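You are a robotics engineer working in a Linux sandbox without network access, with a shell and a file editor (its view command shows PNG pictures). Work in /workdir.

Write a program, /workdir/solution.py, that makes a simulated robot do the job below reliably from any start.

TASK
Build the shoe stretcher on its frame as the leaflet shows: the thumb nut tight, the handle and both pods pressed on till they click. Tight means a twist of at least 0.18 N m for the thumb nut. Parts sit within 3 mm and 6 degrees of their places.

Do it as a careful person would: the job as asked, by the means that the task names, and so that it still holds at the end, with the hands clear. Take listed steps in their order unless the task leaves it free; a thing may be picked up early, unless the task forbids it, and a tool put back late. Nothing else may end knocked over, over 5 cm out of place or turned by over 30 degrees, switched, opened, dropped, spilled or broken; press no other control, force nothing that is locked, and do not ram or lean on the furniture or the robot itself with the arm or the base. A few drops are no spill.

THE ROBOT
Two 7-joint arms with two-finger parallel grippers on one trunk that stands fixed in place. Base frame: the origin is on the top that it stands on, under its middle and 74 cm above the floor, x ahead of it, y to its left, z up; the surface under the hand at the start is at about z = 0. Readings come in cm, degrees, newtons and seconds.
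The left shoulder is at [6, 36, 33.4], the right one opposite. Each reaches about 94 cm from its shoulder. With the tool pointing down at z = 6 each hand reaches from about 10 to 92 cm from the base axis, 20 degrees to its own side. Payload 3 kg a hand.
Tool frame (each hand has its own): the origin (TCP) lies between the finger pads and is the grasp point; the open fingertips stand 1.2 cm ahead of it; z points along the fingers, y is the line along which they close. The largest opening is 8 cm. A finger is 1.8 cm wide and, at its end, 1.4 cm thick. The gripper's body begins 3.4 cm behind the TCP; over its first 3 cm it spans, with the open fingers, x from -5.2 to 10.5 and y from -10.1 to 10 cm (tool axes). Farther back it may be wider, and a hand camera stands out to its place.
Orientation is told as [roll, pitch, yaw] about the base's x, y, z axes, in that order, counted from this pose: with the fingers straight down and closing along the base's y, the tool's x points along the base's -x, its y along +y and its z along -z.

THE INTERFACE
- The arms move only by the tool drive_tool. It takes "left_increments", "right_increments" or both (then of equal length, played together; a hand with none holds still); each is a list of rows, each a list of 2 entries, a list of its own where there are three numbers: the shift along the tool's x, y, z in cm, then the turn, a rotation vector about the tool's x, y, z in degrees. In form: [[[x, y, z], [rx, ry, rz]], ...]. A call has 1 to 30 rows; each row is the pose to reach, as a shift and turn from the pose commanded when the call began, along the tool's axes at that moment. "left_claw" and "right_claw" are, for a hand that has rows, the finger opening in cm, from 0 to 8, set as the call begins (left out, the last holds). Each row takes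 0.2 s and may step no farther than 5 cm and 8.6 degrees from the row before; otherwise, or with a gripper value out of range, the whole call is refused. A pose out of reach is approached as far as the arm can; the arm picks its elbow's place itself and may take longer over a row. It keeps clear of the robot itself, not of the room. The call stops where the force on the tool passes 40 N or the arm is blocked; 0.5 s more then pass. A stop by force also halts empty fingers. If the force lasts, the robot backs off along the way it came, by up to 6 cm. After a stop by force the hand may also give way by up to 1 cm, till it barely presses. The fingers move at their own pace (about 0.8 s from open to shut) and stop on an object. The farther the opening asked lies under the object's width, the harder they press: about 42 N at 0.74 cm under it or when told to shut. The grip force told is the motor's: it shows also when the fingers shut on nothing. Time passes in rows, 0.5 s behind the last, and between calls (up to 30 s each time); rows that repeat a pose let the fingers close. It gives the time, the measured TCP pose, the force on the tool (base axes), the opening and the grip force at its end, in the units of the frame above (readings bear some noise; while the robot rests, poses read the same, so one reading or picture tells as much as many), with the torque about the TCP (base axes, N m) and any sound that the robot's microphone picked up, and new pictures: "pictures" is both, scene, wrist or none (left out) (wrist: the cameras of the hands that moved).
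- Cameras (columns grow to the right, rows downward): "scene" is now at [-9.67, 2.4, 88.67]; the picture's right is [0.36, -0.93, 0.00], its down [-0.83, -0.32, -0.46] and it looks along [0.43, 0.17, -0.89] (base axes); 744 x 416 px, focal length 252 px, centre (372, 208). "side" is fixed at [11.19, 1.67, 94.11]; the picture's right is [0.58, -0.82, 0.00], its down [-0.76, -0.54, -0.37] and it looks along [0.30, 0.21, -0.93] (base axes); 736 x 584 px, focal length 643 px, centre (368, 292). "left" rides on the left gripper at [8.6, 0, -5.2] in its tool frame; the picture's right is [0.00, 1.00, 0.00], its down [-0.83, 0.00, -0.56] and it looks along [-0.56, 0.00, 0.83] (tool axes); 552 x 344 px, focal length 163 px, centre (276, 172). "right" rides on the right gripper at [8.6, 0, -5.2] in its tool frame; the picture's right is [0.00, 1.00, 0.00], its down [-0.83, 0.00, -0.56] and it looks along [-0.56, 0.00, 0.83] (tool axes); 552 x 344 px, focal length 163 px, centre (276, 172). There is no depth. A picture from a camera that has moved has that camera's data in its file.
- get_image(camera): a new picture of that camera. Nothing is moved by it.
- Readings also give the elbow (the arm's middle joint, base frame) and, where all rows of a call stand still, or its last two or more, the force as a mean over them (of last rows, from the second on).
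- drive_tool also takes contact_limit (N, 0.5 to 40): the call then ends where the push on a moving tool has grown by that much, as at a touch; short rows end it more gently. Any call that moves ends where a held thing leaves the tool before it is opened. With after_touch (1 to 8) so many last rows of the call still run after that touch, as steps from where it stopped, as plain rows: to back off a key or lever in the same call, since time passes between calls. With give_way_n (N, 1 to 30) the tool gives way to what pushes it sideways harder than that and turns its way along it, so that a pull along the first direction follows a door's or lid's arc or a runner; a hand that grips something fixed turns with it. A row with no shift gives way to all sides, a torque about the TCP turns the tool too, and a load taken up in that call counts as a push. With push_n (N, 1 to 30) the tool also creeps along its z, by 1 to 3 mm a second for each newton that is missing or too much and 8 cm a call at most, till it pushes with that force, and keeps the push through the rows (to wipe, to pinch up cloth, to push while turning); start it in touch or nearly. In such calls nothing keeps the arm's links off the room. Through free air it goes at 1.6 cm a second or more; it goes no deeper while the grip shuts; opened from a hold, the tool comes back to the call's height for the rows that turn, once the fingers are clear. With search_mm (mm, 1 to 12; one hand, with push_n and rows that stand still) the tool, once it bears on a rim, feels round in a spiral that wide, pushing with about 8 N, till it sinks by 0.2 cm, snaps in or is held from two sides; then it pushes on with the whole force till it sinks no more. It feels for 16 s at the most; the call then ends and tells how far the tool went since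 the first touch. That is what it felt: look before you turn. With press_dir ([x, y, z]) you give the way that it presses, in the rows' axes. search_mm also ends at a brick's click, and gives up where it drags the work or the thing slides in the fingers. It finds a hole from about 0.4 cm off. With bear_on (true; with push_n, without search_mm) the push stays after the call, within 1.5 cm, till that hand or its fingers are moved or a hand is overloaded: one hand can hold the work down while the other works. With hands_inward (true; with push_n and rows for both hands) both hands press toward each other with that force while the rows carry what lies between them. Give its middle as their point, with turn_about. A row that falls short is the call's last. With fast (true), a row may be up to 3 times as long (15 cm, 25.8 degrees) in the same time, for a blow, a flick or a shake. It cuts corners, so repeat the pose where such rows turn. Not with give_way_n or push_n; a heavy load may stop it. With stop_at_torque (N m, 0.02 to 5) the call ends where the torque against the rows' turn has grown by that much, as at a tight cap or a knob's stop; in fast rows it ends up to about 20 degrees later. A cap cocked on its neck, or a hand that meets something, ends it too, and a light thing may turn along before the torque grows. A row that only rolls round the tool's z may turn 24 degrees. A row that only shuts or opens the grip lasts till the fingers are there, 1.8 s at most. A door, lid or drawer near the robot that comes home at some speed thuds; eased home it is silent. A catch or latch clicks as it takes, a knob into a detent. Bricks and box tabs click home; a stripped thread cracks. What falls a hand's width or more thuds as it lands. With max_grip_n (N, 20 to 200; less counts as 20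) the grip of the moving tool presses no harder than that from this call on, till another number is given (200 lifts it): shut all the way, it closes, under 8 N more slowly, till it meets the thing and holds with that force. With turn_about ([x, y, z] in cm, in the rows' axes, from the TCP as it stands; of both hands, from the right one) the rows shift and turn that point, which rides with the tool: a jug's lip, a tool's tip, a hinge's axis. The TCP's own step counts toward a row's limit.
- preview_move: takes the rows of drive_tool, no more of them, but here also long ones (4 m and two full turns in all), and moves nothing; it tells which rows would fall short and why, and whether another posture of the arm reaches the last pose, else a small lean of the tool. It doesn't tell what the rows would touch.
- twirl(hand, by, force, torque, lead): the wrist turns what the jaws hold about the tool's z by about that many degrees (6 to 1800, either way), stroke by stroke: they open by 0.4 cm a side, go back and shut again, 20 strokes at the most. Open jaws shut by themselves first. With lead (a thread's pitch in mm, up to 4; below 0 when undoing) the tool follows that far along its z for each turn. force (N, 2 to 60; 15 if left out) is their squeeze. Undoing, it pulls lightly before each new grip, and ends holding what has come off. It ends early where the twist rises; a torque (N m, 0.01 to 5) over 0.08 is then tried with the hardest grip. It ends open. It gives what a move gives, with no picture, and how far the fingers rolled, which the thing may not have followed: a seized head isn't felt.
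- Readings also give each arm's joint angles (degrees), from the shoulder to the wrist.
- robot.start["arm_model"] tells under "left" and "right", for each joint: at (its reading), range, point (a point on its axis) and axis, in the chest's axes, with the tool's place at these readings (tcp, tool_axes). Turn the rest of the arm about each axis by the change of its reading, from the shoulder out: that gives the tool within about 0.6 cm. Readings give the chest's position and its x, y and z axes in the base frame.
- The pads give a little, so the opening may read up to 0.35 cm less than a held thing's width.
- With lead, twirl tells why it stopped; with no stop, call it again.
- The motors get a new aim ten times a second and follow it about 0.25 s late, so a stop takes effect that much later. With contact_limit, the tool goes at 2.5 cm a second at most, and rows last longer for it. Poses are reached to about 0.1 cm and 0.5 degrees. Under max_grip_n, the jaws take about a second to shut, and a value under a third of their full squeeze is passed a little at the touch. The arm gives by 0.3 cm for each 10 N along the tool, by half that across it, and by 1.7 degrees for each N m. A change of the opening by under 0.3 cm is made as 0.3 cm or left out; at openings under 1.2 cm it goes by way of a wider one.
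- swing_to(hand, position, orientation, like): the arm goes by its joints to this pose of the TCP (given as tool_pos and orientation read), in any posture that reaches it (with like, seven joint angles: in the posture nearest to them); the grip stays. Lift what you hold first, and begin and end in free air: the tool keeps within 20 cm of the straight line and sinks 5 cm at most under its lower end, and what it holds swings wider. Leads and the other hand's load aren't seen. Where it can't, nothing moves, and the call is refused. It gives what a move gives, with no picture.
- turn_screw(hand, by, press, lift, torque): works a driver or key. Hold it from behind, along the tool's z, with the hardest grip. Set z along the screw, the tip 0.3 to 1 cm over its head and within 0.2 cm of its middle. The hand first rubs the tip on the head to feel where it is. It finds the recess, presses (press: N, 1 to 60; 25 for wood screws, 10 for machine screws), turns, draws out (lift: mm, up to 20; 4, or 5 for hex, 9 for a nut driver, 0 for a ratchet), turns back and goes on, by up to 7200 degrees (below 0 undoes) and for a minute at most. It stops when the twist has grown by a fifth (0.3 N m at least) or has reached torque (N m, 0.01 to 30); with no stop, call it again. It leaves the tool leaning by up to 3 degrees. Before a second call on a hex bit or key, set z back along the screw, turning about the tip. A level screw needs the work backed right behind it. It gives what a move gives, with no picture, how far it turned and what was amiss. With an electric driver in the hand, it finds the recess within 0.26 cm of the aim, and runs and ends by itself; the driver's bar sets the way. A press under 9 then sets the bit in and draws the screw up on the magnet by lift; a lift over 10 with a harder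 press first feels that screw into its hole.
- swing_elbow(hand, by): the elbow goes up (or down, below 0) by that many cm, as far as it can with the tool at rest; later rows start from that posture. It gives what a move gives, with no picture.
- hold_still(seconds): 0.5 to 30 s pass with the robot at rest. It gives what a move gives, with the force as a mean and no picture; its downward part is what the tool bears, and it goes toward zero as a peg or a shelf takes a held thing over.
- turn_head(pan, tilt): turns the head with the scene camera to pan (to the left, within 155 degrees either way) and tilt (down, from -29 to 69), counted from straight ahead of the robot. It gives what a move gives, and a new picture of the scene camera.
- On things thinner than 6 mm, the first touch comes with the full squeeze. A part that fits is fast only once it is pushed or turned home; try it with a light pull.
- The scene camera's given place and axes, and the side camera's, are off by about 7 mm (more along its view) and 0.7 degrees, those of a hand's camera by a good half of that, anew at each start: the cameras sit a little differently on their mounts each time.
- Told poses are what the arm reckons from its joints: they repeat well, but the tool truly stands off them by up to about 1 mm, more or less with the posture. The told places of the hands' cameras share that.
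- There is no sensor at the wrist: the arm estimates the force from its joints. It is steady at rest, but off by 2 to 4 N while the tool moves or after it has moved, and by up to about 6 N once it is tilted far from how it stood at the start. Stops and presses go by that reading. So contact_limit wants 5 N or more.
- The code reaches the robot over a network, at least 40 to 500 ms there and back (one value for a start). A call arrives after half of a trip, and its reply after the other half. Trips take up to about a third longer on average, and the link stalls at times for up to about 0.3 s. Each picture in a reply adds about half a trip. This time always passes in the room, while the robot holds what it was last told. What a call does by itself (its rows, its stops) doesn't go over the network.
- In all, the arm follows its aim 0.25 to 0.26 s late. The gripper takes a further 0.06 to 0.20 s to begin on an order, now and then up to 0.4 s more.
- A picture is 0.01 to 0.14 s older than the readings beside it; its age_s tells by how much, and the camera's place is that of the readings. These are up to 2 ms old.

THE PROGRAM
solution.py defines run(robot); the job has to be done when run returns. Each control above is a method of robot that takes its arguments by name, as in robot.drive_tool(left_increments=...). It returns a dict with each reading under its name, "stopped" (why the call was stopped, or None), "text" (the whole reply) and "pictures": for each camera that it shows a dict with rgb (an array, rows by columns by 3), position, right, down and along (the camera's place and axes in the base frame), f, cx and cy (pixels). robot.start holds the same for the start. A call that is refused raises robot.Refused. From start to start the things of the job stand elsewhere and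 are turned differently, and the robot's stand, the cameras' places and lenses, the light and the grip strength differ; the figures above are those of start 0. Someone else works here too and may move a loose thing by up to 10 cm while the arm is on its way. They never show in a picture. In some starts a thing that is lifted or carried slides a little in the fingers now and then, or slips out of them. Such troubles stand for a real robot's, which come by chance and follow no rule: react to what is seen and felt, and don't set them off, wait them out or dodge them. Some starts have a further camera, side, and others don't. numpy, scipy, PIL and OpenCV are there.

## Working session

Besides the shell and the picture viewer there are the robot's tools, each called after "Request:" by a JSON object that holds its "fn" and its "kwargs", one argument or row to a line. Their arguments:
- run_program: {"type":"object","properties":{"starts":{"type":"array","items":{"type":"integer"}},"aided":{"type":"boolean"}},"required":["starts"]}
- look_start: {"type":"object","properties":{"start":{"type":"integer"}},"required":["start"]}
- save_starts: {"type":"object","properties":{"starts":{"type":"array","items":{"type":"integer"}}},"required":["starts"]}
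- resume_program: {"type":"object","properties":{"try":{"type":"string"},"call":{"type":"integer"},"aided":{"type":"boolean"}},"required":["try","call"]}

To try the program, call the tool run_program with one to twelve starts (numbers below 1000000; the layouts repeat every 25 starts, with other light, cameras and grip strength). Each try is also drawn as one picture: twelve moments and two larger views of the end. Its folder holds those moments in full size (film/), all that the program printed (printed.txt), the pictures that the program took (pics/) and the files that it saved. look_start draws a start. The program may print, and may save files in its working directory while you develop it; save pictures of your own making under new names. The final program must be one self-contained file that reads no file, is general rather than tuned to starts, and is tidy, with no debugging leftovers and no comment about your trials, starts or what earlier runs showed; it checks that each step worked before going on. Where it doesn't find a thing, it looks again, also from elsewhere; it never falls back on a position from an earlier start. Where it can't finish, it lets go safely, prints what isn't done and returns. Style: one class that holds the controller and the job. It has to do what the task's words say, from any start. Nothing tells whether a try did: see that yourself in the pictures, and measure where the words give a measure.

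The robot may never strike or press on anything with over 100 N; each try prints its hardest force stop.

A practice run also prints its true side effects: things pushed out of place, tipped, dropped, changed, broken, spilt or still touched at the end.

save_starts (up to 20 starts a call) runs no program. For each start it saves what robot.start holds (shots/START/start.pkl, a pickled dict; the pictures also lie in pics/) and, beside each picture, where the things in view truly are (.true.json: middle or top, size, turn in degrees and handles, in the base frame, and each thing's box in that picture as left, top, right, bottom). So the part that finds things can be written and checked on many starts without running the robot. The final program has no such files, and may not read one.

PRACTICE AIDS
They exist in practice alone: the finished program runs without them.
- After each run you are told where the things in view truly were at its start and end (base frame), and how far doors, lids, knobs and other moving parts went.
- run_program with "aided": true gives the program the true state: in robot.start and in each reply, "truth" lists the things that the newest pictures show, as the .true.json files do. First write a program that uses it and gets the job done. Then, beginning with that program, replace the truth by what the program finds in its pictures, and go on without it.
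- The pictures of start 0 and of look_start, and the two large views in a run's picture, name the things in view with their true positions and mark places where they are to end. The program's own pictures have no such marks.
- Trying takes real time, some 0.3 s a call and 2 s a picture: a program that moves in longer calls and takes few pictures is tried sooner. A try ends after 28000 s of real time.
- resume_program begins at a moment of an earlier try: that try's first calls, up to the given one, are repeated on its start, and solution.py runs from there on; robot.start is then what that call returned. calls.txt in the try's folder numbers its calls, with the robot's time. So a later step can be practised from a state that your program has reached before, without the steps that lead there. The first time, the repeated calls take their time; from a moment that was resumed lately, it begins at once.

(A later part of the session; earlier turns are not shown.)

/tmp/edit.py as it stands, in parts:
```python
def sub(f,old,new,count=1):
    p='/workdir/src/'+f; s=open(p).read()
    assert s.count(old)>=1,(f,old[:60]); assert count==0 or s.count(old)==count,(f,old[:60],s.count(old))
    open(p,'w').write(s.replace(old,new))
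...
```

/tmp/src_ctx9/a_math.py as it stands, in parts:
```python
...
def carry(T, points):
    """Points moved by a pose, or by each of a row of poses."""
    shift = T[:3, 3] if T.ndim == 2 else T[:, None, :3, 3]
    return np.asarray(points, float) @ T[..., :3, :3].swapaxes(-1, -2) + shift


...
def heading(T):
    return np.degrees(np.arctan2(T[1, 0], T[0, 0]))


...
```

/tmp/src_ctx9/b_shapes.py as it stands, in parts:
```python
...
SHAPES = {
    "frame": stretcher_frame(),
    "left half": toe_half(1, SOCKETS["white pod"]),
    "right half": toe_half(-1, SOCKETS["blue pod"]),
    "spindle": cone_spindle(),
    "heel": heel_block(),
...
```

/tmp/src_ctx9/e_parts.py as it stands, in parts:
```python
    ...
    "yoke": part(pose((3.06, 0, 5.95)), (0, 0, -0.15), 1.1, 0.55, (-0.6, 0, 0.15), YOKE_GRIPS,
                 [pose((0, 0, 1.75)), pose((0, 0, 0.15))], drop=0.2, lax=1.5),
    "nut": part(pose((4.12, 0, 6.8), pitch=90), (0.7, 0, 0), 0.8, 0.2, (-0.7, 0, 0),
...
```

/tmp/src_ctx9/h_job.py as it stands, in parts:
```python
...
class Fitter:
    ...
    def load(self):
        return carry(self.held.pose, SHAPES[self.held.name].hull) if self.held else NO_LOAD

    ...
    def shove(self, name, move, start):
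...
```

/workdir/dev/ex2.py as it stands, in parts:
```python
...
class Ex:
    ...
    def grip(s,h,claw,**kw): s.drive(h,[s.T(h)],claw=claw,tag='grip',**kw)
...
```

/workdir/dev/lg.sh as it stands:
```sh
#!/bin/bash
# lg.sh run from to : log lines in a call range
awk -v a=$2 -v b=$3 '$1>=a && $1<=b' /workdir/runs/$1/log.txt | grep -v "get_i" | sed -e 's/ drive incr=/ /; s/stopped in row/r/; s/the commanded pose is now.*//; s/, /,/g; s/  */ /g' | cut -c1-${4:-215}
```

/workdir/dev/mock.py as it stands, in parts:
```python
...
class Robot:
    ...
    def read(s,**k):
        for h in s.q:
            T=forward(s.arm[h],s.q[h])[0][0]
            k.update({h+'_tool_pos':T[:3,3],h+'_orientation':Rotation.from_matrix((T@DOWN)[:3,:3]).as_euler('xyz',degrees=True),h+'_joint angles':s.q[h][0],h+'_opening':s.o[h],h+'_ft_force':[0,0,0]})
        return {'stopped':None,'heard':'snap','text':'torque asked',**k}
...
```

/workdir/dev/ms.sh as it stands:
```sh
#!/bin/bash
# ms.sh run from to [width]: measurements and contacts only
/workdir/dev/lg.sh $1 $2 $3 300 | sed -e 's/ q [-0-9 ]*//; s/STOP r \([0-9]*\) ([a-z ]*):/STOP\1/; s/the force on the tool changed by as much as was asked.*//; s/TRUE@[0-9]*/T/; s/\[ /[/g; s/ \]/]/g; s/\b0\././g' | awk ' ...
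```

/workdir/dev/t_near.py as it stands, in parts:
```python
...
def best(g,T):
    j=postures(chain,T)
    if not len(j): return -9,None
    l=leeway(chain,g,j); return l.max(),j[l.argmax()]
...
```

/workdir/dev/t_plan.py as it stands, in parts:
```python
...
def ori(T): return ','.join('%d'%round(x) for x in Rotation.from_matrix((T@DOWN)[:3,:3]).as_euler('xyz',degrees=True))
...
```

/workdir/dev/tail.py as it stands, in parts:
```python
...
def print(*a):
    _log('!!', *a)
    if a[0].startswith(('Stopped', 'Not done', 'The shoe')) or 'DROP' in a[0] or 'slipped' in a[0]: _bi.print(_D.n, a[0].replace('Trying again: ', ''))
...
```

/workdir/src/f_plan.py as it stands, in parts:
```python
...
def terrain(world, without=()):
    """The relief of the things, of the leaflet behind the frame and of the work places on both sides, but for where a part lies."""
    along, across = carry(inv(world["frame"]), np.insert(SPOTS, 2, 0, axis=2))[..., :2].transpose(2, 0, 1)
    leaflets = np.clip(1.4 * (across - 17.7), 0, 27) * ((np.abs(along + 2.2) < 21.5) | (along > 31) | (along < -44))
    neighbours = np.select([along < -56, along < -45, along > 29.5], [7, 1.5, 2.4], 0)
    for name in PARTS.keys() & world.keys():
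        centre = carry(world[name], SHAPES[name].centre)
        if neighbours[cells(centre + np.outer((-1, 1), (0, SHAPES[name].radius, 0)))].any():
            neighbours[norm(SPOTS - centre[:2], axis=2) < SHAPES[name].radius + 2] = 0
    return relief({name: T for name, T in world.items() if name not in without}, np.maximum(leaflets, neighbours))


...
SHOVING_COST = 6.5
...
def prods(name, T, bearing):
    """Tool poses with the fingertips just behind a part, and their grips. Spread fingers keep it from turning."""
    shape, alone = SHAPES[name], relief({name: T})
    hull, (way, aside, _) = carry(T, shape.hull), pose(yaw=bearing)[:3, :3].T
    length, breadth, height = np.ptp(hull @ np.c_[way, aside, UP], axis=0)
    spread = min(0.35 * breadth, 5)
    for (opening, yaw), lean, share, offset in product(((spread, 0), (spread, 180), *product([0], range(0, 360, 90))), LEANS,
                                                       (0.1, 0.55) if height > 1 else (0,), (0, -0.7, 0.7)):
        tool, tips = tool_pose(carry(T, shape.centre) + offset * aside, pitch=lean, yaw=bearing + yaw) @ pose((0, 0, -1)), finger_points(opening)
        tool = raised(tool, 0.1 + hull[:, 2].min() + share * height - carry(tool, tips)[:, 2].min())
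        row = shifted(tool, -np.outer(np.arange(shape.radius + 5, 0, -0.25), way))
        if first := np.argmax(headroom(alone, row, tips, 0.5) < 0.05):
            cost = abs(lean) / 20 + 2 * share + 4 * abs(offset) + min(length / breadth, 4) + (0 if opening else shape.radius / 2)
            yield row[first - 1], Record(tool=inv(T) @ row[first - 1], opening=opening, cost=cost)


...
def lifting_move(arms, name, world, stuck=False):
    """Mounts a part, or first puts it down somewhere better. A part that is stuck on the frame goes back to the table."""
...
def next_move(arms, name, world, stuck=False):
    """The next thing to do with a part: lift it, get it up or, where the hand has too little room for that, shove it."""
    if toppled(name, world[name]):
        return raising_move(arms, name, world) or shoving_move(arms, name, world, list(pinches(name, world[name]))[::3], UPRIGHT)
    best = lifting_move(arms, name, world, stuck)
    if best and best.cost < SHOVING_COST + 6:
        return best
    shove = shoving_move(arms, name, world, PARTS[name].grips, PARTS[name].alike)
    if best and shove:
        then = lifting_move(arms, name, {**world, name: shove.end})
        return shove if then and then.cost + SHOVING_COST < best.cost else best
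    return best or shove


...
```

```bash
cd /workdir; dev/ms.sh 034_start306 155 168 200; echo; dev/ms.sh 034_start311 330 528 150 | grep -v "MEAS\|SEAT" | awk '{if ($3=="SEE" && $1==k) next; k=$1; print}' | cut -c1-170
```

```text
155 285 . L 1 claw=.0 > [45.0,41.42,2.6] [.0,.1,.2] F [1.2,-.6,.3] o 3.8
159 288 MEAS yoke s0.87 slid [-.01 -. .01 -.55 -.26 .11] miss [.01 . -2.08] [-.6 .4 -.1] fr [-.02 -.03 -.01] c [36.54 26.63 8.01] T [36.6,26.6,8.0] -90.0 0
161 290 MEAS yoke s0.90 slid [-.01 . . -.54 -.2 .03] miss [-.04 .04 -1.46] [-.6 .3 -.2] fr [.01 -.02 -.02] c [36.61 26.6 7.39] T [36.6,26.6,7.4] -90.0 0
162 292 . L 8 cont=7 > [36.55,26.63,7.32] [.0,-.1,.4] F [.0,.5,.8] o 3.8
163 292 MEAS yoke s0.86 slid [-.01 . . -.58 -.15 .01] miss [. .03 -.55] [-.7 .2 -.3] fr [-. -. -.03] c [36.56 26.63 6.47] T [36.6,26.6,6.5] -90.0 0
164 294 . L 3 cont=9 > [36.68,26.58,6.94] [1.9,.4,.7] F [.1,-1.2,1.2] o 3.8STOP3 the force on the tool passed its limit at 67 N (the readings 
165 294 MEAS yoke s0.79 slid [-.01 . .01 -.48 -.15 .09] miss [-.01 .02 -.21] [-2.4 -.3 -.5] fr [.1 -.03 -.07] c [36.68 26.61 6.08] T [36.6,26.6,6.2] -89.0 2
168 298 SEAT yoke s0.85 off [-.01 .01 -.] [.3 -.4 -.3] T [36.6,26.6,6.0] -90.0 0
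168 298 PLAN nut left mount c0.1 take [36.29 50.07 1.49] 0,0,130 put [36.61 25.58 7.6] 0,0,120 w3.6 n21 1.2s

334 819 . R 12 claw=.0 > [39.0,2.45,8.82] [-.3,.0,-59.8] F [-1.1,.9,2.0] o .0
335 822 . R 11 cont=8 > [38.9,2.39,6.79] [.2,.0,-59.9] F [1.0,.9,5.2] o .0
336 826 . R 15 push=30 pres=[-.0,-.0,1.0] > [39.07,2.47,6.64] [.4,.0,-59.9] F [-2.5,-6.1,29.7] o .0{'heard': 'snap'}
337 827 PLAN blue pod right stage c10.9 take [43.23 5.07 1.57] 0,-15,165 put [43.1 -11.7 1.57] 0,-15,175 w3.1 n21 4.2s
340 839 SEE blue pod .33 [43.03 5. .8] hd -30 up [. -. 1.] 1 T [53.3,5.6,.8] -173.0 90
340 839 !! The blue pod does not lie where it seemed to.
345 848 SEE blue pod 2.09 [53.25 5.59 .8] hd -82 up [-. -. 1.] 2 T [53.3,5.6,.8] -173.0 90
345 848 PLAN blue pod right shove c17.1 take [53.44 2.16 2.44] 0,45,-165 put [52.4 6.02 2.44] 0,45,-165 w0.0 n13 68.9s
346 883 . R 18 claw=.0 > [50.44,1.37,5.65] [.0,45.2,-164.7] F [3.6,2.9,2.2] o .0
347 883 SEE blue pod 1.82 [53.3 5.58 .8] hd -85 up [-. . 1.] 1 T [53.3,5.6,.8] -173.0 90
349 890 . R 13 cont=8 > [53.33,2.26,2.44] [.1,45.0,-167.9] F [4.4,2.4,-.1] o .0
350 893 . R 16 cont=12 > [52.32,5.97,2.51] [.1,45.0,-167.9] F [5.7,1.6,.9] o .0
357 902 SEE blue pod 2.00 [54.02 7.76 .8] hd -47 up [-. -. 1.] 2 T [54.1,7.8,.8] -137.0 90
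357 902 PLAN blue pod right shove c23.1 take [53.52 11.12 2.43] 0,30,180 put [53.52 -12.88 2.43] 0,30,180 w0.0 n17 45.7s
358 936 . R 11 claw=.0 > [51.33,11.05,6.36] [.1,30.2,-179.8] F [3.8,1.6,.9] o .0
359 936 SEE blue pod 1.83 [54.01 7.79 .8] hd -48 up [-. . 1.] 1 T [54.1,7.8,.8] -137.0 90
361 943 . R 13 cont=8 > [53.59,11.2,2.39] [.1,30.2,179.7] F [4.6,1.7,2.2] o .0
362 946 . R 20 cont=12 > [53.48,7.64,2.73] [-.4,30.1,179.4] F [4.2,.6,1.4] o .0STOP12 the force on the tool passed its limit at 40 N (the readin 
369 955 SEE blue pod 1.15 [52.17 -25.08 .94] hd 21 up [.97 .06 .24] 2 T [54.4,5.5,.8] 61.0 90
371 963 SEE blue pod 1.15 [52.2 -25.13 .9] hd 12 up [.98 . .19] 3 T [54.4,5.5,.8] 61.0 90
374 976 SEE blue pod 1.16 [52.18 -25.14 .87] hd 19 up [.98 .08 .16] 4 T [54.4,5.5,.8] 61.0 90
395 1016 SEE blue pod 2.18 [54.28 5.41 .8] hd -29 up [-. -. 1.] 12 T [54.4,5.5,.8] 61.0 90
395 1016 PLAN blue pod right shove c24.2 take [53.08 8.27 2.44] 0,30,180 put [53.08 -13.73 2.44] 0,30,180 w0.0 n15 33.9s
396 1051 . R 20 claw=.0 > [42.62,1.13,11.33] [.0,29.8,179.9] F [3.8,1.4,1.0] o .0
397 1052 . R 5 claw=.0 > [50.8,8.23,6.41] [-.1,30.1,-179.7] F [3.5,2.3,1.2] o .0
398 1052 SEE blue pod 2.06 [54.32 5.39 .8] hd -28 up [-. -. 1.] 1 T [54.4,5.5,.8] 61.0 90
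400 1058 . R 13 cont=8 > [53.04,8.17,2.4] [.0,29.7,-179.2] F [4.7,1.6,.6] o .0
401 1063 . R 20 cont=12 > [53.11,1.19,2.42] [.0,29.7,-179.2] F [4.7,3.0,1.1] o .0
402 1068 . R 20 cont=12 > [53.14,-5.71,2.5] [-.2,30.2,-179.2] F [4.1,3.1,1.8] o .0
403 1072 . R 20 cont=12 > [53.04,-12.67,2.39] [-.1,29.7,-179.2] F [3.2,4.0,.3] o .0
404 1074 . R 7 cont=12 > [53.09,-13.79,2.44] [.3,30.2,-178.6] F [4.4,2.9,1.8] o .0
411 1083 SEE blue pod 1.18 [52.19 -25.17 .91] hd 28 up [.96 .14 .22] 2 T [54.8,3.5,.9] 135.0 100
416 1094 SEE blue pod 1.59 [57.56 -1.83 6.07] hd -67 up [.55 -.12 .83] 3 T [54.8,3.5,.9] 135.0 100
419 1105 SEE blue pod 1.12 [52.15 -25.17 .83] hd 21 up [.97 .13 .18] 4 T [54.8,3.5,.9] 135.0 100
437 1139 SEE blue pod 2.19 [54.73 3.47 .81] hd 27 up [. . 1.] 12 T [54.8,3.5,.9] 135.0 100
437 1139 PLAN blue pod right shove c25.7 take [53.53 6.09 2.44] 0,30,180 put [53.53 -11.91 2.44] 0,30,180 w0.0 n15 18.6s
438 1165 . R 16 claw=.0 > [51.29,6.09,6.27] [.2,29.9,179.9] F [3.7,.1,1.5] o .0
439 1165 SEE blue pod 1.77 [54.71 3.47 .8] hd 26 up [. . 1.] 1 T [54.8,3.5,.9] 135.0 100
439 1165 !! The blue pod does not lie where it seemed to.
439 1165 PLAN blue pod right shove c27.9 take [53.71 6.48 2.42] 0,45,180 put [53.71 -11.52 2.42] 0,45,180 w0.0 n16 12.9s
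440 1181 . R 3 claw=.0 > [50.53,6.45,5.65] [-.3,45.1,179.9] F [4.6,1.9,1.6] o .0
441 1181 SEE blue pod 1.96 [54.43 3.3 1.] hd 96 up [.95 -.13 .27] 1 T [54.8,3.5,.9] 135.0 100
441 1181 !! The blue pod does not lie where it seemed to.
441 1181 PLAN blue pod right shove c24.0 take [53.55 6.04 2.43] 0,30,180 put [53.55 -12.96 2.43] 0,30,180 w0.0 n16 14.8s
443 1199 . R 3 claw=.0 > [51.3,6.01,6.26] [.2,30.1,-180.0] F [3.3,2.2,2.1] o .0
444 1199 SEE blue pod 1.82 [54.68 3.42 .8] hd 29 up [. -. 1.] 1 T [54.8,3.5,.9] 135.0 100
444 1199 !! The blue pod does not lie where it seemed to.
444 1199 PLAN blue pod left shove c25.5 take [53.78 6.21 2.62] 0,45,165 put [51.45 -2.48 2.62] 0,45,165 w0.0 n14 18.4s
448 1231 . L 20 claw=.0 > [42.61,27.92,16.93] [.1,29.9,-130.1] F [-.8,-.5,-2.7] o .0
449 1234 . L 11 claw=.0 > [50.6,7.06,5.74] [-.2,45.1,164.5] F [1.0,-3.8,-.1] o .0
450 1234 SEE blue pod 2.02 [54.3 3.45 1.2] hd 69 up [.96 -.25 .09] 1 T [54.8,3.5,.9] 135.0 100
450 1234 !! The blue pod does not lie where it seemed to.
450 1234 PLAN blue pod right shove c22.0 take [53.91 6.34 2.44] 0,45,180 put [53.91 -12.66 2.44] 0,45,180 w0.0 n17 22.1s
454 1271 . R 20 claw=.0 > [47.44,-12.37,16.14] [.0,30.9,123.8] F [2.5,1.6,3.0] o .0
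455 1274 . R 10 claw=.0 > [50.68,6.33,5.7] [.1,45.0,-179.7] F [5.0,1.7,.5] o .0
456 1274 SEE blue pod 2.09 [54.72 3.44 .8] hd 27 up [. . 1.] 1 T [54.8,3.5,.9] 135.0 100
458 1280 . R 13 cont=8 > [53.94,6.31,2.41] [.1,45.0,-178.7] F [3.8,2.6,2.0] o .0
459 1285 . R 20 cont=12 > [54.0,-.44,2.66] [-.1,45.2,-178.6] F [5.0,5.8,7.2] o .0
460 1286 . R 20 cont=12 > [53.81,-1.26,2.66] [-.2,45.3,-178.6] F [4.4,2.8,1.3] o .0STOP4 
467 1296 SEE blue pod 2.17 [54.55 -3.37 1.03] hd -55 up [.7 .01 .72] 2 T [54.7,-3.0,.8] 132.0 90
467 1296 PLAN blue pod right shove c39.5 take [53.93 -.24 2.54] 0,45,165 put [53.15 -3.14 2.54] 0,45,165 w0.0 n12 15.8s
468 1317 . R 13 claw=.0 > [50.89,.56,5.71] [.4,45.2,165.2] F [4.8,2.8,1.4] o .0
469 1317 SEE blue pod 1.60 [54.49 -3.17 .93] hd 63 up [.77 .03 .64] 1 T [54.7,-3.0,.8] 132.0 90
469 1317 !! The blue pod does not lie where it seemed to.
469 1317 PLAN blue pod right shove c22.0 take [53.47 -.4 2.42] 0,30,180 put [53.47 -13.4 2.42] 0,30,180 w0.0 n14 21.4s
470 1342 . R 5 claw=.0 > [51.23,-.43,6.34] [-.4,30.4,179.7] F [3.6,2.4,1.3] o .0
471 1342 SEE blue pod 1.90 [54.72 -3.05 .8] hd 44 up [-. -. 1.] 1 T [54.7,-3.0,.8] 132.0 90
473 1348 . R 13 cont=8 > [53.47,-.43,2.44] [.2,30.0,-178.6] F [2.9,.5,1.8] o .0
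474 1353 . R 20 cont=12 > [53.48,-7.29,2.45] [.1,30.0,-178.6] F [2.5,2.0,1.8] o .0
475 1358 . R 20 cont=12 > [53.5,-13.2,2.41] [.1,30.0,-179.1] F [2.8,2.8,1.7] o .0
476 1359 . R 2 cont=12 > [53.44,-13.44,2.38] [.1,30.0,-179.1] F [3.4,2.6,.5] o .0
483 1367 SEE blue pod 2.11 [54.09 -8.68 .92] hd -52 up [.76 .05 .65] 2 T [54.5,-8.7,.8] 79.0 90
483 1367 PLAN blue pod right shove c32.4 take [54.28 -12.11 2.41] 0,45,-165 put [51.43 -1.48 2.41] 0,45,-165 w0.0 n15 20.0s
484 1393 . R 16 claw=.0 > [51.22,-12.94,5.57] [-.2,45.0,-165.0] F [3.8,2.7,1.1] o .0
485 1393 SEE blue pod 2.00 [54.06 -8.66 .84] hd -95 up [.89 .11 .45] 1 T [54.5,-8.7,.8] 79.0 90
485 1393 !! The blue pod does not lie where it seemed to.
485 1393 PLAN blue pod right shove c15.0 take [53.75 -5.61 2.44] 0,45,180 put [53.75 -12.61 2.44] 0,45,180 w0.0 n13 27.3s
486 1424 . R 4 claw=.0 > [50.48,-5.59,5.64] [.0,44.6,179.9] F [6.2,3.1,.6] o .0
487 1424 SEE blue pod 2.07 [54.42 -8.68 .8] hd -12 up [-. . 1.] 1 T [54.5,-8.7,.8] 79.0 90
489 1430 . R 13 cont=8 > [53.86,-5.5,2.41] [.2,45.1,177.0] F [5.4,1.8,1.5] o .0
490 1435 . R 20 cont=12 > [53.94,-12.07,2.38] [.2,45.0,176.9] F [5.8,2.9,2.0] o .0
491 1436 . R 5 cont=12 > [53.86,-12.46,2.43] [-.7,45.3,176.3] F [6.5,2.7,.7] o .0
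498 1445 SEE blue pod 2.04 [53.96 -14.54 .88] hd -29 up [.81 .01 .58] 2 T [54.4,-14.6,.8] 88.0 90
498 1445 PLAN blue pod right shove c14.7 take [56.08 -14.54 2.35] 0,30,180 put [51.08 -14.54 2.35] 0,30,180 w0.6 n12 30.8s
500 1479 SEE blue pod 1.96 [53.97 -14.59 .9] hd 23 up [.92 .06 .38] 1 T [54.4,-14.6,.8] 88.0 90
500 1479 !! The blue pod does not lie where it seemed to.
500 1479 PLAN blue pod left mount c1.7 take [53.19 -14.56 1.51] 0,-12,-2 put [33.4 .94 5.22] 0,78,-140 w2.8 n42 .3s
508 1499 SEE blue pod 2.47 [54.5 -14.63 .8] hd -2 up [-. -. 1.] 1 T [54.4,-14.6,.8] 88.0 90
510 1505 . L 13 cont=10 > [53.36,-14.62,1.49] [.2,-12.3,-2.3] F [-.9,-2.2,.7] o 2.81
511 1506 . L 1 claw=.0 > [53.35,-14.62,1.48] [.2,-12.3,-2.3] F [-.9,-2.2,.6] o 1.5
519 1520 . L 7 cont=7 > [33.48,.91,5.59] [.3,77.9,-139.6] F [.0,-6.7,.8] o 1.5
524 1527 . L 12 claw=.0 > [33.94,1.31,8.45] [-.1,.0,-150.1] F [1.9,-1.9,-1.7] o .0
525 1530 . L 10 cont=8 > [33.9,1.31,6.55] [-.1,.0,-150.0] F [.8,-1.9,1.9] o .0
526 1533 . L 15 push=30 pres=[-.0,.0,1.0] > [33.9,1.28,6.39] [-.1,.1,-150.0] F [-1.8,5.0,30.0] o .0{'heard': 'snap'}
528 1537 !! The shoe stretcher is built.
```

```bash
cd /workdir; grep -n "leaflets =" /tmp/src_ctx8/f_plan.py; sed -n 1,40p dev/lib.py | cut -c1-220; cat > dev/t_at.py <<'E'
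"""t_at.py run n name : plans from the world of the first look at or after call n"""
exec(open('/workdir/dev/t_plan.py').read().split("if __name__")[0])
def show(m): return m and '%s %s c%.1f take %s %s put %s %s o%.1f'%(m.arm.hand,m.kind,m.cost,m.take[:3,3],ori(m.take),m.put[:3,3],ori(m.put),m.grip.opening)
def world_at(run,n): return [l for l in pickle.load(open('/workdir/runs/%s/looks.pkl'%run,'rb')) if l['n']>=n][0]['world']
if __name__=='__main__':
  name=sys.argv[3]
  for n in eval(sys.argv[2]):
    W=world_at(sys.argv[1],n); t=time.time()
    print(n,carry(W[name],SHAPES[name].centre),'hd %.0f'%heading(W[name]),'lift:',show(lifting_move(arms,name,W)),'%.0fs'%(time.time()-t),flush=True)
E
export OMP_NUM_THREADS=1; python dev/t_at.py 034_start311 "[347,359,398,456,471]" "blue pod"
```

```text
41:    leaflets = np.clip(1.4 * (across - 18.3), 0, 27) * ((np.abs(along + 2.2) < 21.5) | (along > 31) | (along < -44))
import sys,pickle,glob,time,json
import numpy as np,cv2
sys.path.insert(0,'/workdir/dev')
for _f in sorted(glob.glob('/workdir/src/[a-y]_*.py')):
    exec(compile(open(_f).read(),_f,'exec'),globals())
np.set_printoptions(precision=2,suppress=True,linewidth=200)
TN={'left toe half':'left half','right toe half':'right half','heel block':'heel','cone spindle':'spindle','knurled wheel':'wheel','yoke plate':'yoke','thumb nut':'nut','stretcher handle':'handle','white bunion pod':'whi
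def true_pose(n,t):
    c,y=t['centre'],t['yaw']
    if n=='frame': return pose((c[0],c[1],0),yaw=y)
    if 'half' in n: return pose(c,yaw=y)@pose((0,-1.9 if n[0]=='l' else 1.9,-2.2))
    if n=='heel': return pose(c,yaw=y)@pose((-.07,0,-2.2))
    if n=='yoke': return pose(c,yaw=y)
    if n=='nut': return pose(c,pitch=90)
    return pose(c,yaw=y+180)
def truths(V):
    out={}
    for p,d,T in V:
        for t in (T['things'] if isinstance(T,dict) else T):
            if t['name'] in TN: out[TN[t['name']]]=true_pose(TN[t['name']],t)
    return out
def grid(ims,n):
    h=max(i.shape[0] for i in ims); w=max(i.shape[1] for i in ims)
    ims=[cv2.copyMakeBorder(i,0,h-i.shape[0],0,w-i.shape[1],cv2.BORDER_CONSTANT) for i in ims]
    while len(ims)%n: ims.append(ims[0]*0)
    return np.vstack([np.hstack(ims[i:i+n]) for i in range(0,len(ims),n)])
def load_survey(f):
    V,start,scene=pickle.load(open(f,'rb'))
    tools=[tool_pose(d['left_tool_pos'],*d['left_orientation']) for p,d,t in V]
    mount=inv(tools[0])@camera_pose(V[0][0])
    return [make_view(p,T,d['left_opening'],mount) for (p,d,t),T in zip(V,tools)],mount,truths(V)
def crop(view,items,size=220,covers=None,pad=8):
    ms=[match(SHAPES[n],T,view,NOTHING if covers is None else covers,.3) for n,T in items]; uv=ms[0].pixels
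    if len(uv)<3: return np.zeros((size,size,3),np.uint8)
    lo=np.maximum(uv.min(0).astype(int)-pad,0); hi=uv.max(0).astype(int)+pad
    im=view.image[lo[1]:hi[1],lo[0]:hi[0],::-1]; k=size/max(im.shape[:2]); im=cv2.resize(np.clip(im*max(1,110/im.mean()),0,255).astype(np.uint8),None,fx=k,fy=k,interpolation=cv2.INTER_CUBIC)
    for m in ms:
        for p,w,o in zip(m.pixels,m.sure,m.offset): cv2.circle(im,tuple(np.round(((p-lo+.5)*k-.5)*8).astype(int)),7,(0,255,0) if w>.4 and abs(o)<1 else (255,0,255),-1,cv2.LINE_AA,3)
    return np.ascontiguousarray(im[::-1,::-1])
def load_run(d):
347 [53.25  5.59  0.8 ] hd -82 lift: left stage c19.2 take [52.97  5.71  1.53] 0,35,-172 put [ 43.78 -11.59   1.57] 0,15,170 o3.1 10s
359 [54.02  7.76  0.8 ] hd -47 lift: None 2s
398 [54.28  5.41  0.8 ] hd -29 lift: None 2s
456 [54.62  3.48  0.8 ] hd 25 lift: None 2s
471 [54.67 -3.01  0.8 ] hd 42 lift: None 2s
```

```bash
cd /workdir; python - <<'E'
import json,glob
for f in sorted(glob.glob('shots/*/pics/*scene.true.json'))[:4]:
    d=json.load(open(f)); T=d['things'] if isinstance(d,dict) else d
    for t in T:
        if t['name'] in('leaflet',): print(f,t)
E
grep -n "passed its limit\|STOP.*as much" runs/032_start174/log.txt | sed -e 's/ q [-0-9 ]*//' | cut -c1-200 | head; grep -n "shove" runs/032_start174/log.txt | cut -c1-200; python dev/v_raw.py 2>&1 | tail -1; head -12 dev/v_raw.py | cut -c1-200
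```

```text
shots/0/pics/000_scene.true.json {'name': 'leaflet', 'centre': [64.6, 17.0, 13.3], 'size': [42.0, 19.3, 26.5], 'yaw': -90.0, 'tilt': 0, 'foot_top_z': [0.0, 26.5], 'box': [353, 78, 464, 180]}
shots/1/pics/000_scene.true.json {'name': 'leaflet', 'centre': [64.6, 17.0, 13.3], 'size': [42.0, 19.3, 26.5], 'yaw': -90.0, 'tilt': 0, 'foot_top_z': [0.0, 26.5], 'box': [382, 60, 510, 187]}
shots/10/pics/000_scene.true.json {'name': 'leaflet', 'centre': [64.6, 12.0, 13.3], 'size': [42.0, 19.3, 26.5], 'yaw': -90.0, 'tilt': 0, 'foot_top_z': [0.0, 26.5], 'box': [341, 66, 480, 180]}
shots/100040/pics/000_scene.true.json {'name': 'leaflet', 'centre': [64.6, 12.0, 13.3], 'size': [42.0, 19.3, 26.5], 'yaw': -90.0, 'tilt': 0, 'foot_top_z': [0.0, 26.5], 'box': [300, 60, 437, 166]}
40: 33    86   . L drive incr=4 cont=8 > [29.13, 63.32, 1.54] [0.1, 10.8, -0.5] F [-1.4, -0.8, 0.7] o 1.43STOP stopped in row 4 (left hand): the force on the tool changed by as much as was asked; the 
50: 39   102   . L drive incr=9 cont=8 > [55.04, 25.85, 3.69] [-0.1, -14.9, 0.1] F [-1.5, -4.2, -0.5] o 4.93STOP stopped in row 9 (left hand): the force on the tool changed by as much as was asked; th
62: 49   124   . L drive incr=9 cont=8 > [55.09, 25.86, 3.53] [-0.1, 30.4, 179.9] F [0.5, 0.0, -1.0] o 4.9STOP stopped in row 9 (left hand): the force on the tool changed by as much as was asked; the 
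94: 79   184   . L drive incr=1 > [45.42, 24.21, 4.58] [-0.1, 0.5, 90.6] F [-0.9, -0.2, 1.2] o 0.0STOP stopped in row 1 (left hand): the force on the tool passed its limit at 40 N (the readings 
201:181   341   . L drive incr=3 cont=9 > [36.57, 37.74, 7.01] [-0.3, -15.0, -90.0] F [-1.2, 2.6, -0.5] o 4.53STOP stopped in row 3 (left hand): the force on the tool changed by as much as was asked; 
221:200   370   . L drive incr=4 cont=7 > [36.53, 35.51, 8.2] [0.3, 1.5, 89.8] F [0.1, 0.5, -1.6] o 2.33STOP stopped in row 4 (left hand): the force on the tool changed by as much as was asked; the c 
305:279   699   . L drive incr=3 cont=8 > [19.49, 57.27, 3.7] [0.5, 21.4, 95.1] F [-0.9, 0.5, -0.8] o 2.39STOP stopped in row 3 (left hand): the force on the tool changed by as much as was asked; the 
354:326   786   . L drive incr=6 cont=8 > [38.96, 32.35, 6.82] [0.1, 0.0, -60.3] F [0.5, 0.6, 2.5] o 0.0STOP stopped in row 6 (left hand): the force on the tool changed by as much as was asked; the c 
355:327   788   . L drive incr=15 push=30 pres=[-0.0, -0.0, 1.0] > [39.09, 32.32, 6.7] [0.2, -0.3, -60.2] F [-0.8, 0.9, 2.5] o 0.03STOP stopped in row 3 (left hand): the force on the tool passed its l
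385:356   840   . L drive incr=7 cont=8 > [33.92, 31.34, 6.5] [0.0, 0.1, -120.3] F [-2.4, -0.7, -1.3] o 0.0STOP stopped in row 7 (left hand): the force on the tool changed by as much as was asked; the
45: 35    89 PLAN left half left shove c16.3 take [55.15 25.91  3.22] 0,-15,0 put [47.15 25.91  3.22] 0,-15,0 w4.9 n12 3.1s
57: 45   109 PLAN left half left shove c17.4 take [55.14 25.91  3.31] 0,30,180 put [46.14 25.91  3.31] 0,30,180 w4.9 n12 3.3s
69: 55   131 PLAN left half left shove c19.3 take [55.12 25.87  3.2 ] 0,-15,0 put [47.12 25.87  3.2 ] 0,-15,0 w4.9 n12 3.4s
IndexError: list index out of range
"""v_raw.py name run:n ...: crops of a part without overlay."""
exec(open('/workdir/dev/lib.py').read())
ims=[]; name=sys.argv[1]
for a in sys.argv[2:]:
    r,n=a.split(':'); l=[l for l in load_run('/workdir/runs/'+r) if l.n==int(n)][0]; v=view_of(l)
    T=l.tool@l.held['pose'] if l.held and l.held['name']==name else l.world[name]
    uv=project(v,carry(T,SHAPES[name].hull)); lo=np.maximum(uv.min(0).astype(int)-10,0); hi=uv.max(0).astype(int)+10
    im=v.image[lo[1]:hi[1],lo[0]:hi[0],::-1]; k=560/max(im.shape[:2])
    im=cv2.resize(im,None,fx=k,fy=k,interpolation=cv2.INTER_CUBIC); im=im+1.0*(im-cv2.GaussianBlur(im,(0,0),12))
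    ims.append(np.clip(im*120/im.mean(),0,255).astype(np.uint8))
cv2.imwrite('/workdir/pics/look.png',grid(ims,4))
```

```bash
cd /workdir; cat > /tmp/e2.py <<'E'
exec(open('/tmp/edit.py').read())
sub('f_plan.py', "leaflets = np.clip(1.4 * (across - 17.7), 0, 27) * ((np.abs(along + 2.2) < 21.5) | (along > 31) | (along < -44))",
 "leaflets = np.clip(1.4 * (across - 17.7), 0, 27) * (across > 18.2) * ((np.abs(along + 2.2) < 21.5) | (along > 31) | (along < -44))")
sub('f_plan.py', "(0.1, 0.55) if height > 1 else (0,)", "(0.1, 0.55) if height > 2.5 else (0,)")
sub('f_plan.py', "then.cost + SHOVING_COST < best.cost", "then.cost + shove.cost < best.cost + 3")
sub('e_parts.py', "drop=0.2, lax=1.5", "drop=0.45, lax=1.5")
E
python /tmp/e2.py; dev/lg.sh 034_start304 76 106 190 | grep -v SEE; grep twirl runs/034_start308/log.txt | sed -e 's/ q [-0-9 ]*//' | cut -c1-230
```

```text
 76 155 . L 1 claw=4.0 > [34.13,2.08,6.33] [-0.2,-0.1,-90.3] F [1.0,-0.6,3.0] o 4.03 q 14 19 30 146 -30 19 -18 
 77 155 SEAT right half s0.90 off [-0.01 -0.01 -0.02] [-0.1 0.3 0.8] TRUE@77 [34.2,3.3,3.6] -89.0 0
 78 155 SEAT right half s0.90 off [-0.02 -0.01 0. ] [-0.1 0.2 0.7] TRUE@78 [34.2,3.3,3.6] -89.0 0
 79 158 . L 4 > [34.16,2.12,10.83] [-0.2,-0.1,-90.2] F [-0.3,-1.3,2.2] o 4.03 q 6 10 40 148 -16 24 -28 
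 80 158 SEAT right half s0.92 off [-0.02 0.01 -0.01] [0. 0.2 0.7] TRUE@80 [34.2,3.3,3.6] -89.0 0
 80 158 PLAN spindle left mount c5.4 take [18.95 17.81 3.19] 30,0,78 put [36.51 15.65 4.42] 0,0,90 w2.5 n19 1.0s
 81 164 . L 20 claw=2.5 > [27.67,9.63,9.13] [15.0,0.3,174.8] F [-1.4,-1.4,1.0] o 2.55 q -39 12 73 170 -28 -1 -123 STOP r 16 (left hand): the arm was blocked (arm near the robot's body); the 
 82 166 . L 8 > [32.04,6.65,24.98] [14.9,0.2,174.8] F [0.5,-0.8,1.9] o 2.55 q -80 42 120 158 -38 42 -112 
 83 168 . L swing > [32.74,6.08,26.79] [15.6,-2.4,127.5] F [-1.2,-1.8,4.0] o 2.55 q -63 53 109 145 -37 65 -156 
 84 170 . L swing > [32.02,6.53,25.0] [30.0,0.3,77.7] F [-1.3,-2.0,2.3] o 2.55 q -46 64 99 132 -36 88 -199 
 85 173 . L 11 claw=2.5 > [21.1,17.35,7.11] [30.2,-0.1,78.2] F [-0.4,-1.5,3.0] o 2.55 q -63 70 76 161 -64 72 -196 
 87 174 . L 1 > [20.45,17.65,5.79] [29.9,0.3,78.2] F [0.2,-2.8,4.6] o 2.55 q -62 69 73 161 -67 70 -196 
 88 177 . L 13 cont=10 > [18.86,17.88,3.18] [29.9,0.4,78.2] F [-0.7,-1.6,2.2] o 2.55 q -60 69 66 162 -73 67 -194 
 89 179 . L 1 claw=0.0 > [18.85,17.89,3.17] [29.9,0.4,78.2] F [-0.8,-1.4,2.1] o 0.73 q -60 69 66 162 -73 67 -194 
 91 180 . L 1 > [18.85,17.9,5.36] [29.9,-0.1,78.3] F [-0.3,-1.5,1.9] o 0.73 q -71 96 69 162 -82 95 -188 
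 92 181 . L 8 > [19.15,17.84,5.59] [29.3,0.2,78.2] F [0.3,-1.3,3.2] o 0.73 q -72 96 70 162 -82 95 -189 {'left hand out of reach,approached as far as the arm can': "row 1 (row 1: the arm woul
 93 182 . L 11 > [19.16,17.84,5.57] [29.3,0.2,78.2] F [0.3,-1.3,3.2] o 0.73 q -72 96 70 162 -82 95 -189 {'left hand out of reach,approached as far as the arm can': "row 1 (row 1: the arm wou
 94 183 . L 11 > [19.16,17.84,5.57] [29.3,0.2,78.2] F [0.3,-1.3,3.2] o 0.73 q -72 96 70 162 -82 95 -189 {'left hand out of reach,approached as far as the arm can': "row 1 (row 1: the arm wou
 95 184 . L 11 > [19.16,17.84,5.57] [29.3,0.2,78.2] F [0.4,-1.3,3.3] o 0.73 q -72 96 70 162 -82 95 -189 {'left hand out of reach,approached as far as the arm can': "row 1 (row 1: the arm wou
 96 184 . L 11 > [19.16,17.84,5.57] [29.3,0.2,78.2] F [0.3,-1.3,3.3] o 0.73 q -72 96 70 162 -82 95 -189 {'left hand out of reach,approached as far as the arm can': "row 1 (row 1: the arm wou
 97 185 . L 2 > [18.98,17.88,5.2] [30.0,-0.2,78.2] F [-1.2,-2.3,3.8] o 0.73 q -70 92 69 162 -80 91 -189 
 98 185 MEAS spindle s0.83 slid [-0.02 0.02 -0.02 -0.03 0.32 0.08] miss [18.57 -2.39 -0.9 ] [ 0.1 -0. 11.7] fr [ 0. 0. -0.] c [18.79 18.5 4.69] TRUE@98 [18.8,18.5,4.7] 178.0 90
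 99 186 . L 1 > [18.89,17.95,4.12] [30.0,-0.2,78.2] F [-1.2,-1.1,1.6] o 0.73 q -69 90 67 161 -81 89 -189 
100 188 . L 7 cont=8 > [18.93,17.91,3.18] [30.0,0.0,78.2] F [-1.0,-1.1,4.3] o 0.73 q -65 83 66 161 -80 81 -191 
101 189 . L 1 claw=1.9 > [18.92,17.91,3.08] [30.0,0.0,78.2] F [-1.0,0.0,2.7] o 1.93 q -65 83 66 161 -80 81 -191 
102 191 . L 4 > [21.11,17.39,7.02] [29.9,0.0,78.2] F [-1.8,-2.8,1.6] o 1.93 q -66 83 75 160 -71 84 -192 
102 191 !! Trying again: no way to a pose was found.
103 192 . L 1 > [21.08,17.41,9.18] [29.9,0.0,78.2] F [0.6,-1.6,3.1] o 1.93 q -67 83 79 161 -68 85 -192 
104 195 . L 7 claw=8.0 > [16.34,6.81,20.07] [0.1,0.0,77.9] F [-1.0,-0.5,1.2] o 7.94 q -56 53 117 166 -54 60 -172 
106 197 . L 8 > [32.05,0.21,24.96] [0.2,0.1,77.9] F [-1.2,-1.0,1.1] o 7.94 q -46 47 105 140 -50 65 -191 
234   536   . L twirl by=720 forc=20 torq=0.3 lead=1.0 > [36.56, 5.57, 7.87] [-0.1, 0.1, 149.7] F [-0.8, 0.0, 0.9] o 3.89{'fingers rolled': '720.0', 'strokes': '5'}
237   588   . L twirl by=720 forc=20 torq=0.3 lead=1.0 > [36.56, 5.59, 7.72] [-0.3, 0.6, 149.1] F [0.0, -0.6, -0.3] o 3.77{'fingers rolled': '720.0', 'strokes': '5'}
240   640   . L twirl by=720 forc=20 torq=0.3 lead=1.0 > [36.59, 5.6, 7.74] [-0.2, 0.4, 149.0] F [0.0, 0.0, 0.6] o 3.77{'fingers rolled': '720.0', 'strokes': '5'}
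243   707   . L twirl by=720 forc=20 torq=0.3 lead=1.0 > [36.54, 5.63, 7.79] [-0.1, 0.1, 148.9] F [-0.6, -0.7, 1.3] o 3.75STOP it turns too hard, or the strokes slip, at about 0.29 N m {'fingers rolled': '680.0', 'strokes': '6'}
246   768   . L twirl by=720 forc=20 torq=0.3 lead=1.0 > [36.5, 5.63, 7.86] [-0.2, 0.8, 149.9] F [-0.7, -0.1, -0.5] o 3.77{'fingers rolled': '720.0', 'strokes': '5'}
249   826   . L twirl by=720 forc=20 torq=0.3 lead=1.0 > [36.54, 5.65, 8.1] [0.0, -0.2, 150.1] F [0.4, -0.8, 0.6] o 3.68{'fingers rolled': '720.0', 'strokes': '5'}
252   893   . L twirl by=720 forc=20 torq=0.3 lead=1.0 > [36.58, 5.74, 7.83] [-0.1, 0.4, 151.1] F [-0.1, -2.2, 0.4] o 3.73{'fingers rolled': '720.0', 'strokes': '6'}
255   958   . L twirl by=720 forc=20 torq=0.3 lead=1.0 > [36.5, 5.71, 7.89] [-0.2, -0.1, 152.2] F [-0.4, -1.6, -0.6] o 3.84{'fingers rolled': '720.0', 'strokes': '6'}
262  1032   . L twirl by=720 forc=20 torq=0.3 lead=1.0 > [36.53, 5.66, 7.77] [-0.2, 0.5, 151.4] F [-0.5, -1.2, 0.1] o 3.75{'fingers rolled': '720.0', 'strokes': '6'}
265  1081   . L twirl by=720 forc=20 torq=0.3 lead=1.0 > [36.45, 5.61, 8.12] [-0.5, 0.0, -129.0] F [0.6, -1.4, 1.5] o 3.84STOP the twist at the wrist rose to the torque asked for {'fingers rolled': '279.0', 'strokes': '5'}
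```

```bash
cd /workdir; dev/ms.sh 034_start300 313 400 170 | awk '{if ($3=="SEE" && $1==k) next; k=$1; print}' | head -50
```

```text
313 837 SEE blue pod .13 [21.47 11.31 .8] hd 89 up [. -. 1.] 1 T [26.0,9.2,.8] 73.0 90
313 837 !! The blue pod does not lie where it seemed to.
321 857 SEE blue pod 2.32 [27.91 8.37 .8] hd -24 up [-. -. 1.] 2 T [27.9,8.3,.8] 69.0 90
321 857 PLAN blue pod right mount c4.5 take [26.86 8.85 1.55] 0,-16,-24 put [33.93 5.63 5.22] 0,74,-90 w2.8 n33 5.4s
329 882 SEE blue pod 2.32 [27.99 8.39 .8] hd -20 up [-. -. 1.] 1 T [27.9,8.3,.8] 69.0 90
331 888 . R 13 cont=10 > [26.91,8.68,1.55] [.2,-15.8,-20.2] F [-.7,-.7,.3] o 2.83
332 890 . R 1 claw=.0 > [26.92,8.67,1.54] [.2,-15.8,-20.2] F [-1.4,-.8,.3] o 1.47
337 898 MEAS blue pod s0.77 slid [.09 .03 .01 .21 -.42 -.34] miss [-.05 .09 -1.91] [.2 .6 .] fr [-.01 .05 -.02] c [33.96 6.35 5.95] T [33.9,6.3,6.0] -10.0 2
339 899 MEAS blue pod s0.73 slid [.09 .03 . .18 -.87 -.35] miss [-.03 -.04 -1.26] [.6 .6 .] fr [-.03 .04 -.05] c [33.92 6.48 5.27] T [33.9,6.4,5.3] -10.0 2
340 902 . R 7 cont=7 > [33.86,5.71,5.77] [1.2,74.2,-89.1] F [-.3,-.9,2.6] o 1.45STOP7 
341 902 MEAS blue pod s0.66 slid [.1 .02 -.01 .29 -1.18 -.3] miss [.01 -.02 -.67] [1. .5 .] fr [-.03 .04 -.03] c [33.89 6.46 4.69] T [33.9,6.4,4.7] -10.0 2
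342 904 . R 3 cont=13 > [33.85,5.71,5.74] [2.4,74.5,-88.0] F [-2.2,-2.3,11.3] o 1.45
343 904 MEAS blue pod s0.71 slid [.1 .02 -.01 .29 -1.43 -.3] miss [. -.03 -.66] [1. .8 .] fr [-.03 .03 -.05] c [33.89 6.46 4.67] T [33.9,6.4,4.7] -10.0 1
345 906 MEAS blue pod s0.79 slid [.12 .03 .03 .24 -1.81 -.32] miss [.02 -.02 -1.51] [1.6 .5 .] fr [-.05 .05 -.07] c [33.85 6.48 5.5] T [33.9,6.4,5.5] -10.0 2
346 909 . R 9 cont=7 > [33.87,5.71,5.75] [1.2,74.2,-89.1] F [.3,-.7,3.9] o 1.45STOP9 
347 909 MEAS blue pod s0.75 slid [.13 .03 .02 .24 -2.42 -.31] miss [-.02 .02 -.67] [2.3 .6 .] fr [-.04 .06 -.05] c [33.91 6.47 4.68] T [33.9,6.4,4.7] -10.0 2
348 911 . R 3 cont=13 > [33.87,5.71,5.73] [2.3,74.5,-88.0] F [-1.7,-2.2,12.6] o 1.45
349 911 MEAS blue pod s0.76 slid [.14 .03 .02 .25 -2.91 -.27] miss [-.02 .01 -.67] [2.4 .8 .] fr [-.03 .05 -.06] c [33.91 6.47 4.67] T [33.9,6.4,4.7] -10.0 2
351 912 MEAS blue pod s0.81 slid [.16 .03 .05 .21 -3.29 -.28] miss [.03 .03 -1.59] [3.1 .5 .] fr [-.04 .04 -.05] c [33.86 6.46 5.6] T [33.8,6.4,5.6] -10.0 2
353 914 MEAS blue pod s0.79 slid [.17 .03 .05 .19 -3.8 -.28] miss [-.05 .13 -1.23] [3.5 .5 -.] fr [-.02 .05 -.04] c [33.95 6.37 5.25] T [33.9,6.3,5.2] -10.0 2
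354 916 . R 7 cont=7 > [33.88,5.65,5.73] [1.2,74.2,-89.1] F [-3.4,.5,2.5] o 1.45STOP7 
355 916 MEAS blue pod s0.81 slid [.18 .03 .05 .27 -4.44 -.21] miss [-.03 .1 -.69] [4.3 .4 .] fr [-.04 .05 -.07] c [33.91 6.41 4.68] T [33.9,6.3,4.7] -10.0 2
356 918 . R 3 cont=13 > [33.88,5.65,5.7] [2.4,74.5,-87.8] F [-5.0,-1.4,11.5] o 1.45
357 918 MEAS blue pod s0.81 slid [.2 .02 .06 .31 -5.11 -.16] miss [-.03 .11 -.66] [4.7 .7 .] fr [-.04 .05 -.06] c [33.92 6.41 4.66] T [33.9,6.3,4.7] -10.0 2
359 920 MEAS blue pod s0.82 slid [.2 .03 .07 .21 -5.32 -.22] miss [-. .14 -1.56] [5.1 .4 .] fr [-.01 .02 -.06] c [33.92 6.37 5.55] T [33.9,6.3,5.6] -10.0 2
361 921 MEAS blue pod s0.83 slid [.21 .03 .07 .23 -5.75 -.19] miss [-.08 -.14 -1.28] [.4 -.4 -.] fr [-.06 .05 -.05] c [33.96 6.58 5.3] T [34.0,6.5,5.3] -10.0 4
363 923 MEAS blue pod s0.81 slid [.22 .03 .07 .21 -6.2 -.21] miss [.04 -.19 -1.24] [.9 -.4 -.] fr [-.01 .04 -.05] c [33.89 6.63 5.25] T [33.9,6.6,5.3] -10.0 4
364 925 . R 7 cont=7 > [33.84,5.8,5.91] [-2.8,79.3,-93.0] F [.0,-1.0,7.0] o 1.45STOP6 
365 925 MEAS blue pod s0.82 slid [.23 .03 .07 .2 -6.58 -.22] miss [.04 -.16 -.91] [1.3 -.4 .] fr [-.03 .07 -.03] c [33.87 6.64 4.94] T [33.8,6.6,4.9] -10.0 4
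370 933 MEAS blue pod s0.87 slid [.21 .02 .05 .37 -6.22 -.13] miss [4.78 -1.53 .09] [31. 84.1 -.1] fr [-.09 .01 -.02] c [27.99 8.32 2.8] T [28.0,8.3,2.8] 69.0 85
372 936 . R 7 cont=8 > [27.07,8.71,1.64] [.2,-9.8,-20.4] F [1.4,.0,.0] o 1.45
374 939 !! Trying again: the blue pod would not go on.
377 942 SEAT blue pod s0.46 off [. . .42] [-.1 . .] T [28.0,8.4,.8] 70.0 90
383 956 SEAT blue pod s0.41 off [. -. .51] [. .1 -.] T [28.0,8.4,.8] 70.0 90
383 956 PLAN blue pod right stage c6.2 take [26.84 8.85 1.51] 0,12,160 put [19.55 7.89 1.51] 0,12,100 w2.8 n22 16.0s
385 979 SEE blue pod 2.15 [27.97 8.4 .8] hd -21 up [-. -. 1.] 1 T [28.0,8.4,.8] 70.0 90
387 985 . R 13 cont=10 > [26.93,8.91,1.58] [.0,12.0,159.2] F [-1.4,-.8,2.0] o 2.83
388 986 . R 1 claw=.0 > [26.93,8.91,1.57] [.0,12.0,159.2] F [-1.3,-.8,2.1] o 1.48
392 990 MEAS blue pod s0.81 slid [-.11 .02 .03 .28 .19 -1.06] miss [13.94 .8 .09] [88.6 15.3 -.] fr [-.04 .03 -.04] c [19.76 6.74 2.79] T [19.8,6.7,2.9] 9.0 90
394 993 . R 7 cont=8 > [19.65,7.8,1.55] [.3,11.8,99.4] F [-.5,-1.2,-1.5] o 1.48
396 996 PLAN blue pod right mount c1.6 take [19.55 7.89 1.55] 0,-16,-80 put [33.28 6.01 5.22] 0,74,-150 w2.8 n34 .9s
399 1004 SEE blue pod 2.34 [19.87 6.8 .8] hd -79 up [-. -. 1.] 1 T [19.9,6.7,.8] 10.0 90
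```

```bash
cd /workdir; for f in runs/03[0-4]*/log.txt; do echo $(basename $(dirname $f) | cut -c10-) $(grep " twirl" $f | sed -e "s/.*\[[0-9.]*, [0-9.]*, \([0-9.]*\)\] \[.*F .* o \([0-9.]*\) q [-0-9 ]*/\1 /; s/STOP the twist at the wrist rose to the torque asked for/TQ/; s/STOP it turns too hard, or the strokes slip, at about/HARD/; s/{'fingers rolled': '//; s/.0', 'strokes': '/:/; s/'.*//; s/ *720:[0-9]*//; s/$/ |/"); done | cut -c1-200
```

```text
53 8.06 | 7.87 | 7.67 | 7.62 TQ 56:2 |
56 8.32 | 8.22 | 7.97 | 7.82 TQ 349:7 |
57 7.97 | 7.72 | 7.66 | 7.64 TQ 45:3 |
59 7.93 | 7.71 | 7.53 | 7.79 | 7.84 TQ 126:3 |
63 8.07 | 7.89 | 7.63 | 7.59 TQ 2:2 |
64 7.95 | 7.78 | 7.52 | 7.57 TQ 56:2 |
66 7.98 | 7.7 | 7.64 | 7.65 TQ 12:2 |
67 8.55 | 8.4 | 8.3 | 8.24 TQ 44:3 |
68 7.92 | 7.6 | 7.5 STOP the force on the tool passed its limit at 40 N (the readings are from after the stop); the 134:3 | 7.53 TQ 1:2 |
70
73 8.05 | 7.78 | 7.47 | 7.54 TQ 12:2 |
74
156 8.45 | 8.19 | 7.87 | 8.04 TQ 184:4 |
159 7.97 | 7.83 | 7.8 | 8.0 TQ 54:3 |
164 7.9 | 7.87 | 7.87 | 8.14 TQ 235:7 |
166 8.08 | 7.86 | 7.85 | 7.97 342:7 | 8.11 | 8.12 | 8.09 489:8 | 8.17 TQ 319:5 |
167 8.03 | 7.87 | 7.95 | 7.64 381:7 | 8.02 | 8.08 | 8.09 TQ 2:2 |
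168 7.93 | 7.75 | 7.9 | 8.25 TQ 551:6 |
170
174 8.36 | 7.97 | 8.26 | 8.59 TQ 244:4 |
200 8.09 | 7.78 | 7.78 | 8.12 TQ 591:6 |
201 8.21 | 7.77 | 7.76 | 8.0 TQ 11:2 |
202 7.98 | 7.95 | 7.89 | 7.98 TQ 239:5 |
204 8.03 | 7.81 | 7.85 | 8.0 TQ 93:3 |
205
208 7.95 | 7.83 | 7.85 | 7.98 TQ 61:2 |
210 8.07 | 7.92 | 7.8 | 7.8 TQ 554:8 |
211 7.91 | 7.88 | 7.8 | 8.04 TQ 21:2 |
300 7.95 | 7.73 | 7.82 | 8.0 TQ 157:4 |
301 8.04 | 7.77 | 7.83 | 8.2 TQ 683:8 |
302 7.95 | 7.71 | 7.88 | 8.01 TQ 61:2 |
303 8.02 | 7.75 | 7.84 | 8.0 TQ 63:2 |
304 8.01 | 7.98 | 7.91 | 7.99 TQ 41:2 |
305 8.01 | 7.8 | 7.81 | 8.1 TQ 100:4 |
306 8.25 | 7.72 | 7.76 | 8.03 TQ 83:3 |
307 8.06 | 7.81 | 7.86 | 8.01 TQ 51:2 |
308 7.87 | 7.72 | 7.74 | 7.79 HARD 0.29 N m 680:6 | 7.86 | 8.1 | 7.83 | 7.89 | 7.77 | 8.12 TQ 279:5 |
309 7.95 | 7.86 | 7.67 | 8.09 TQ 61:2 |
310 8.0 | 7.9 | 7.81 | 8.07 TQ 157:5 |
311 7.94 | 7.91 | 7.84 | 8.14 TQ 412:6 |
```

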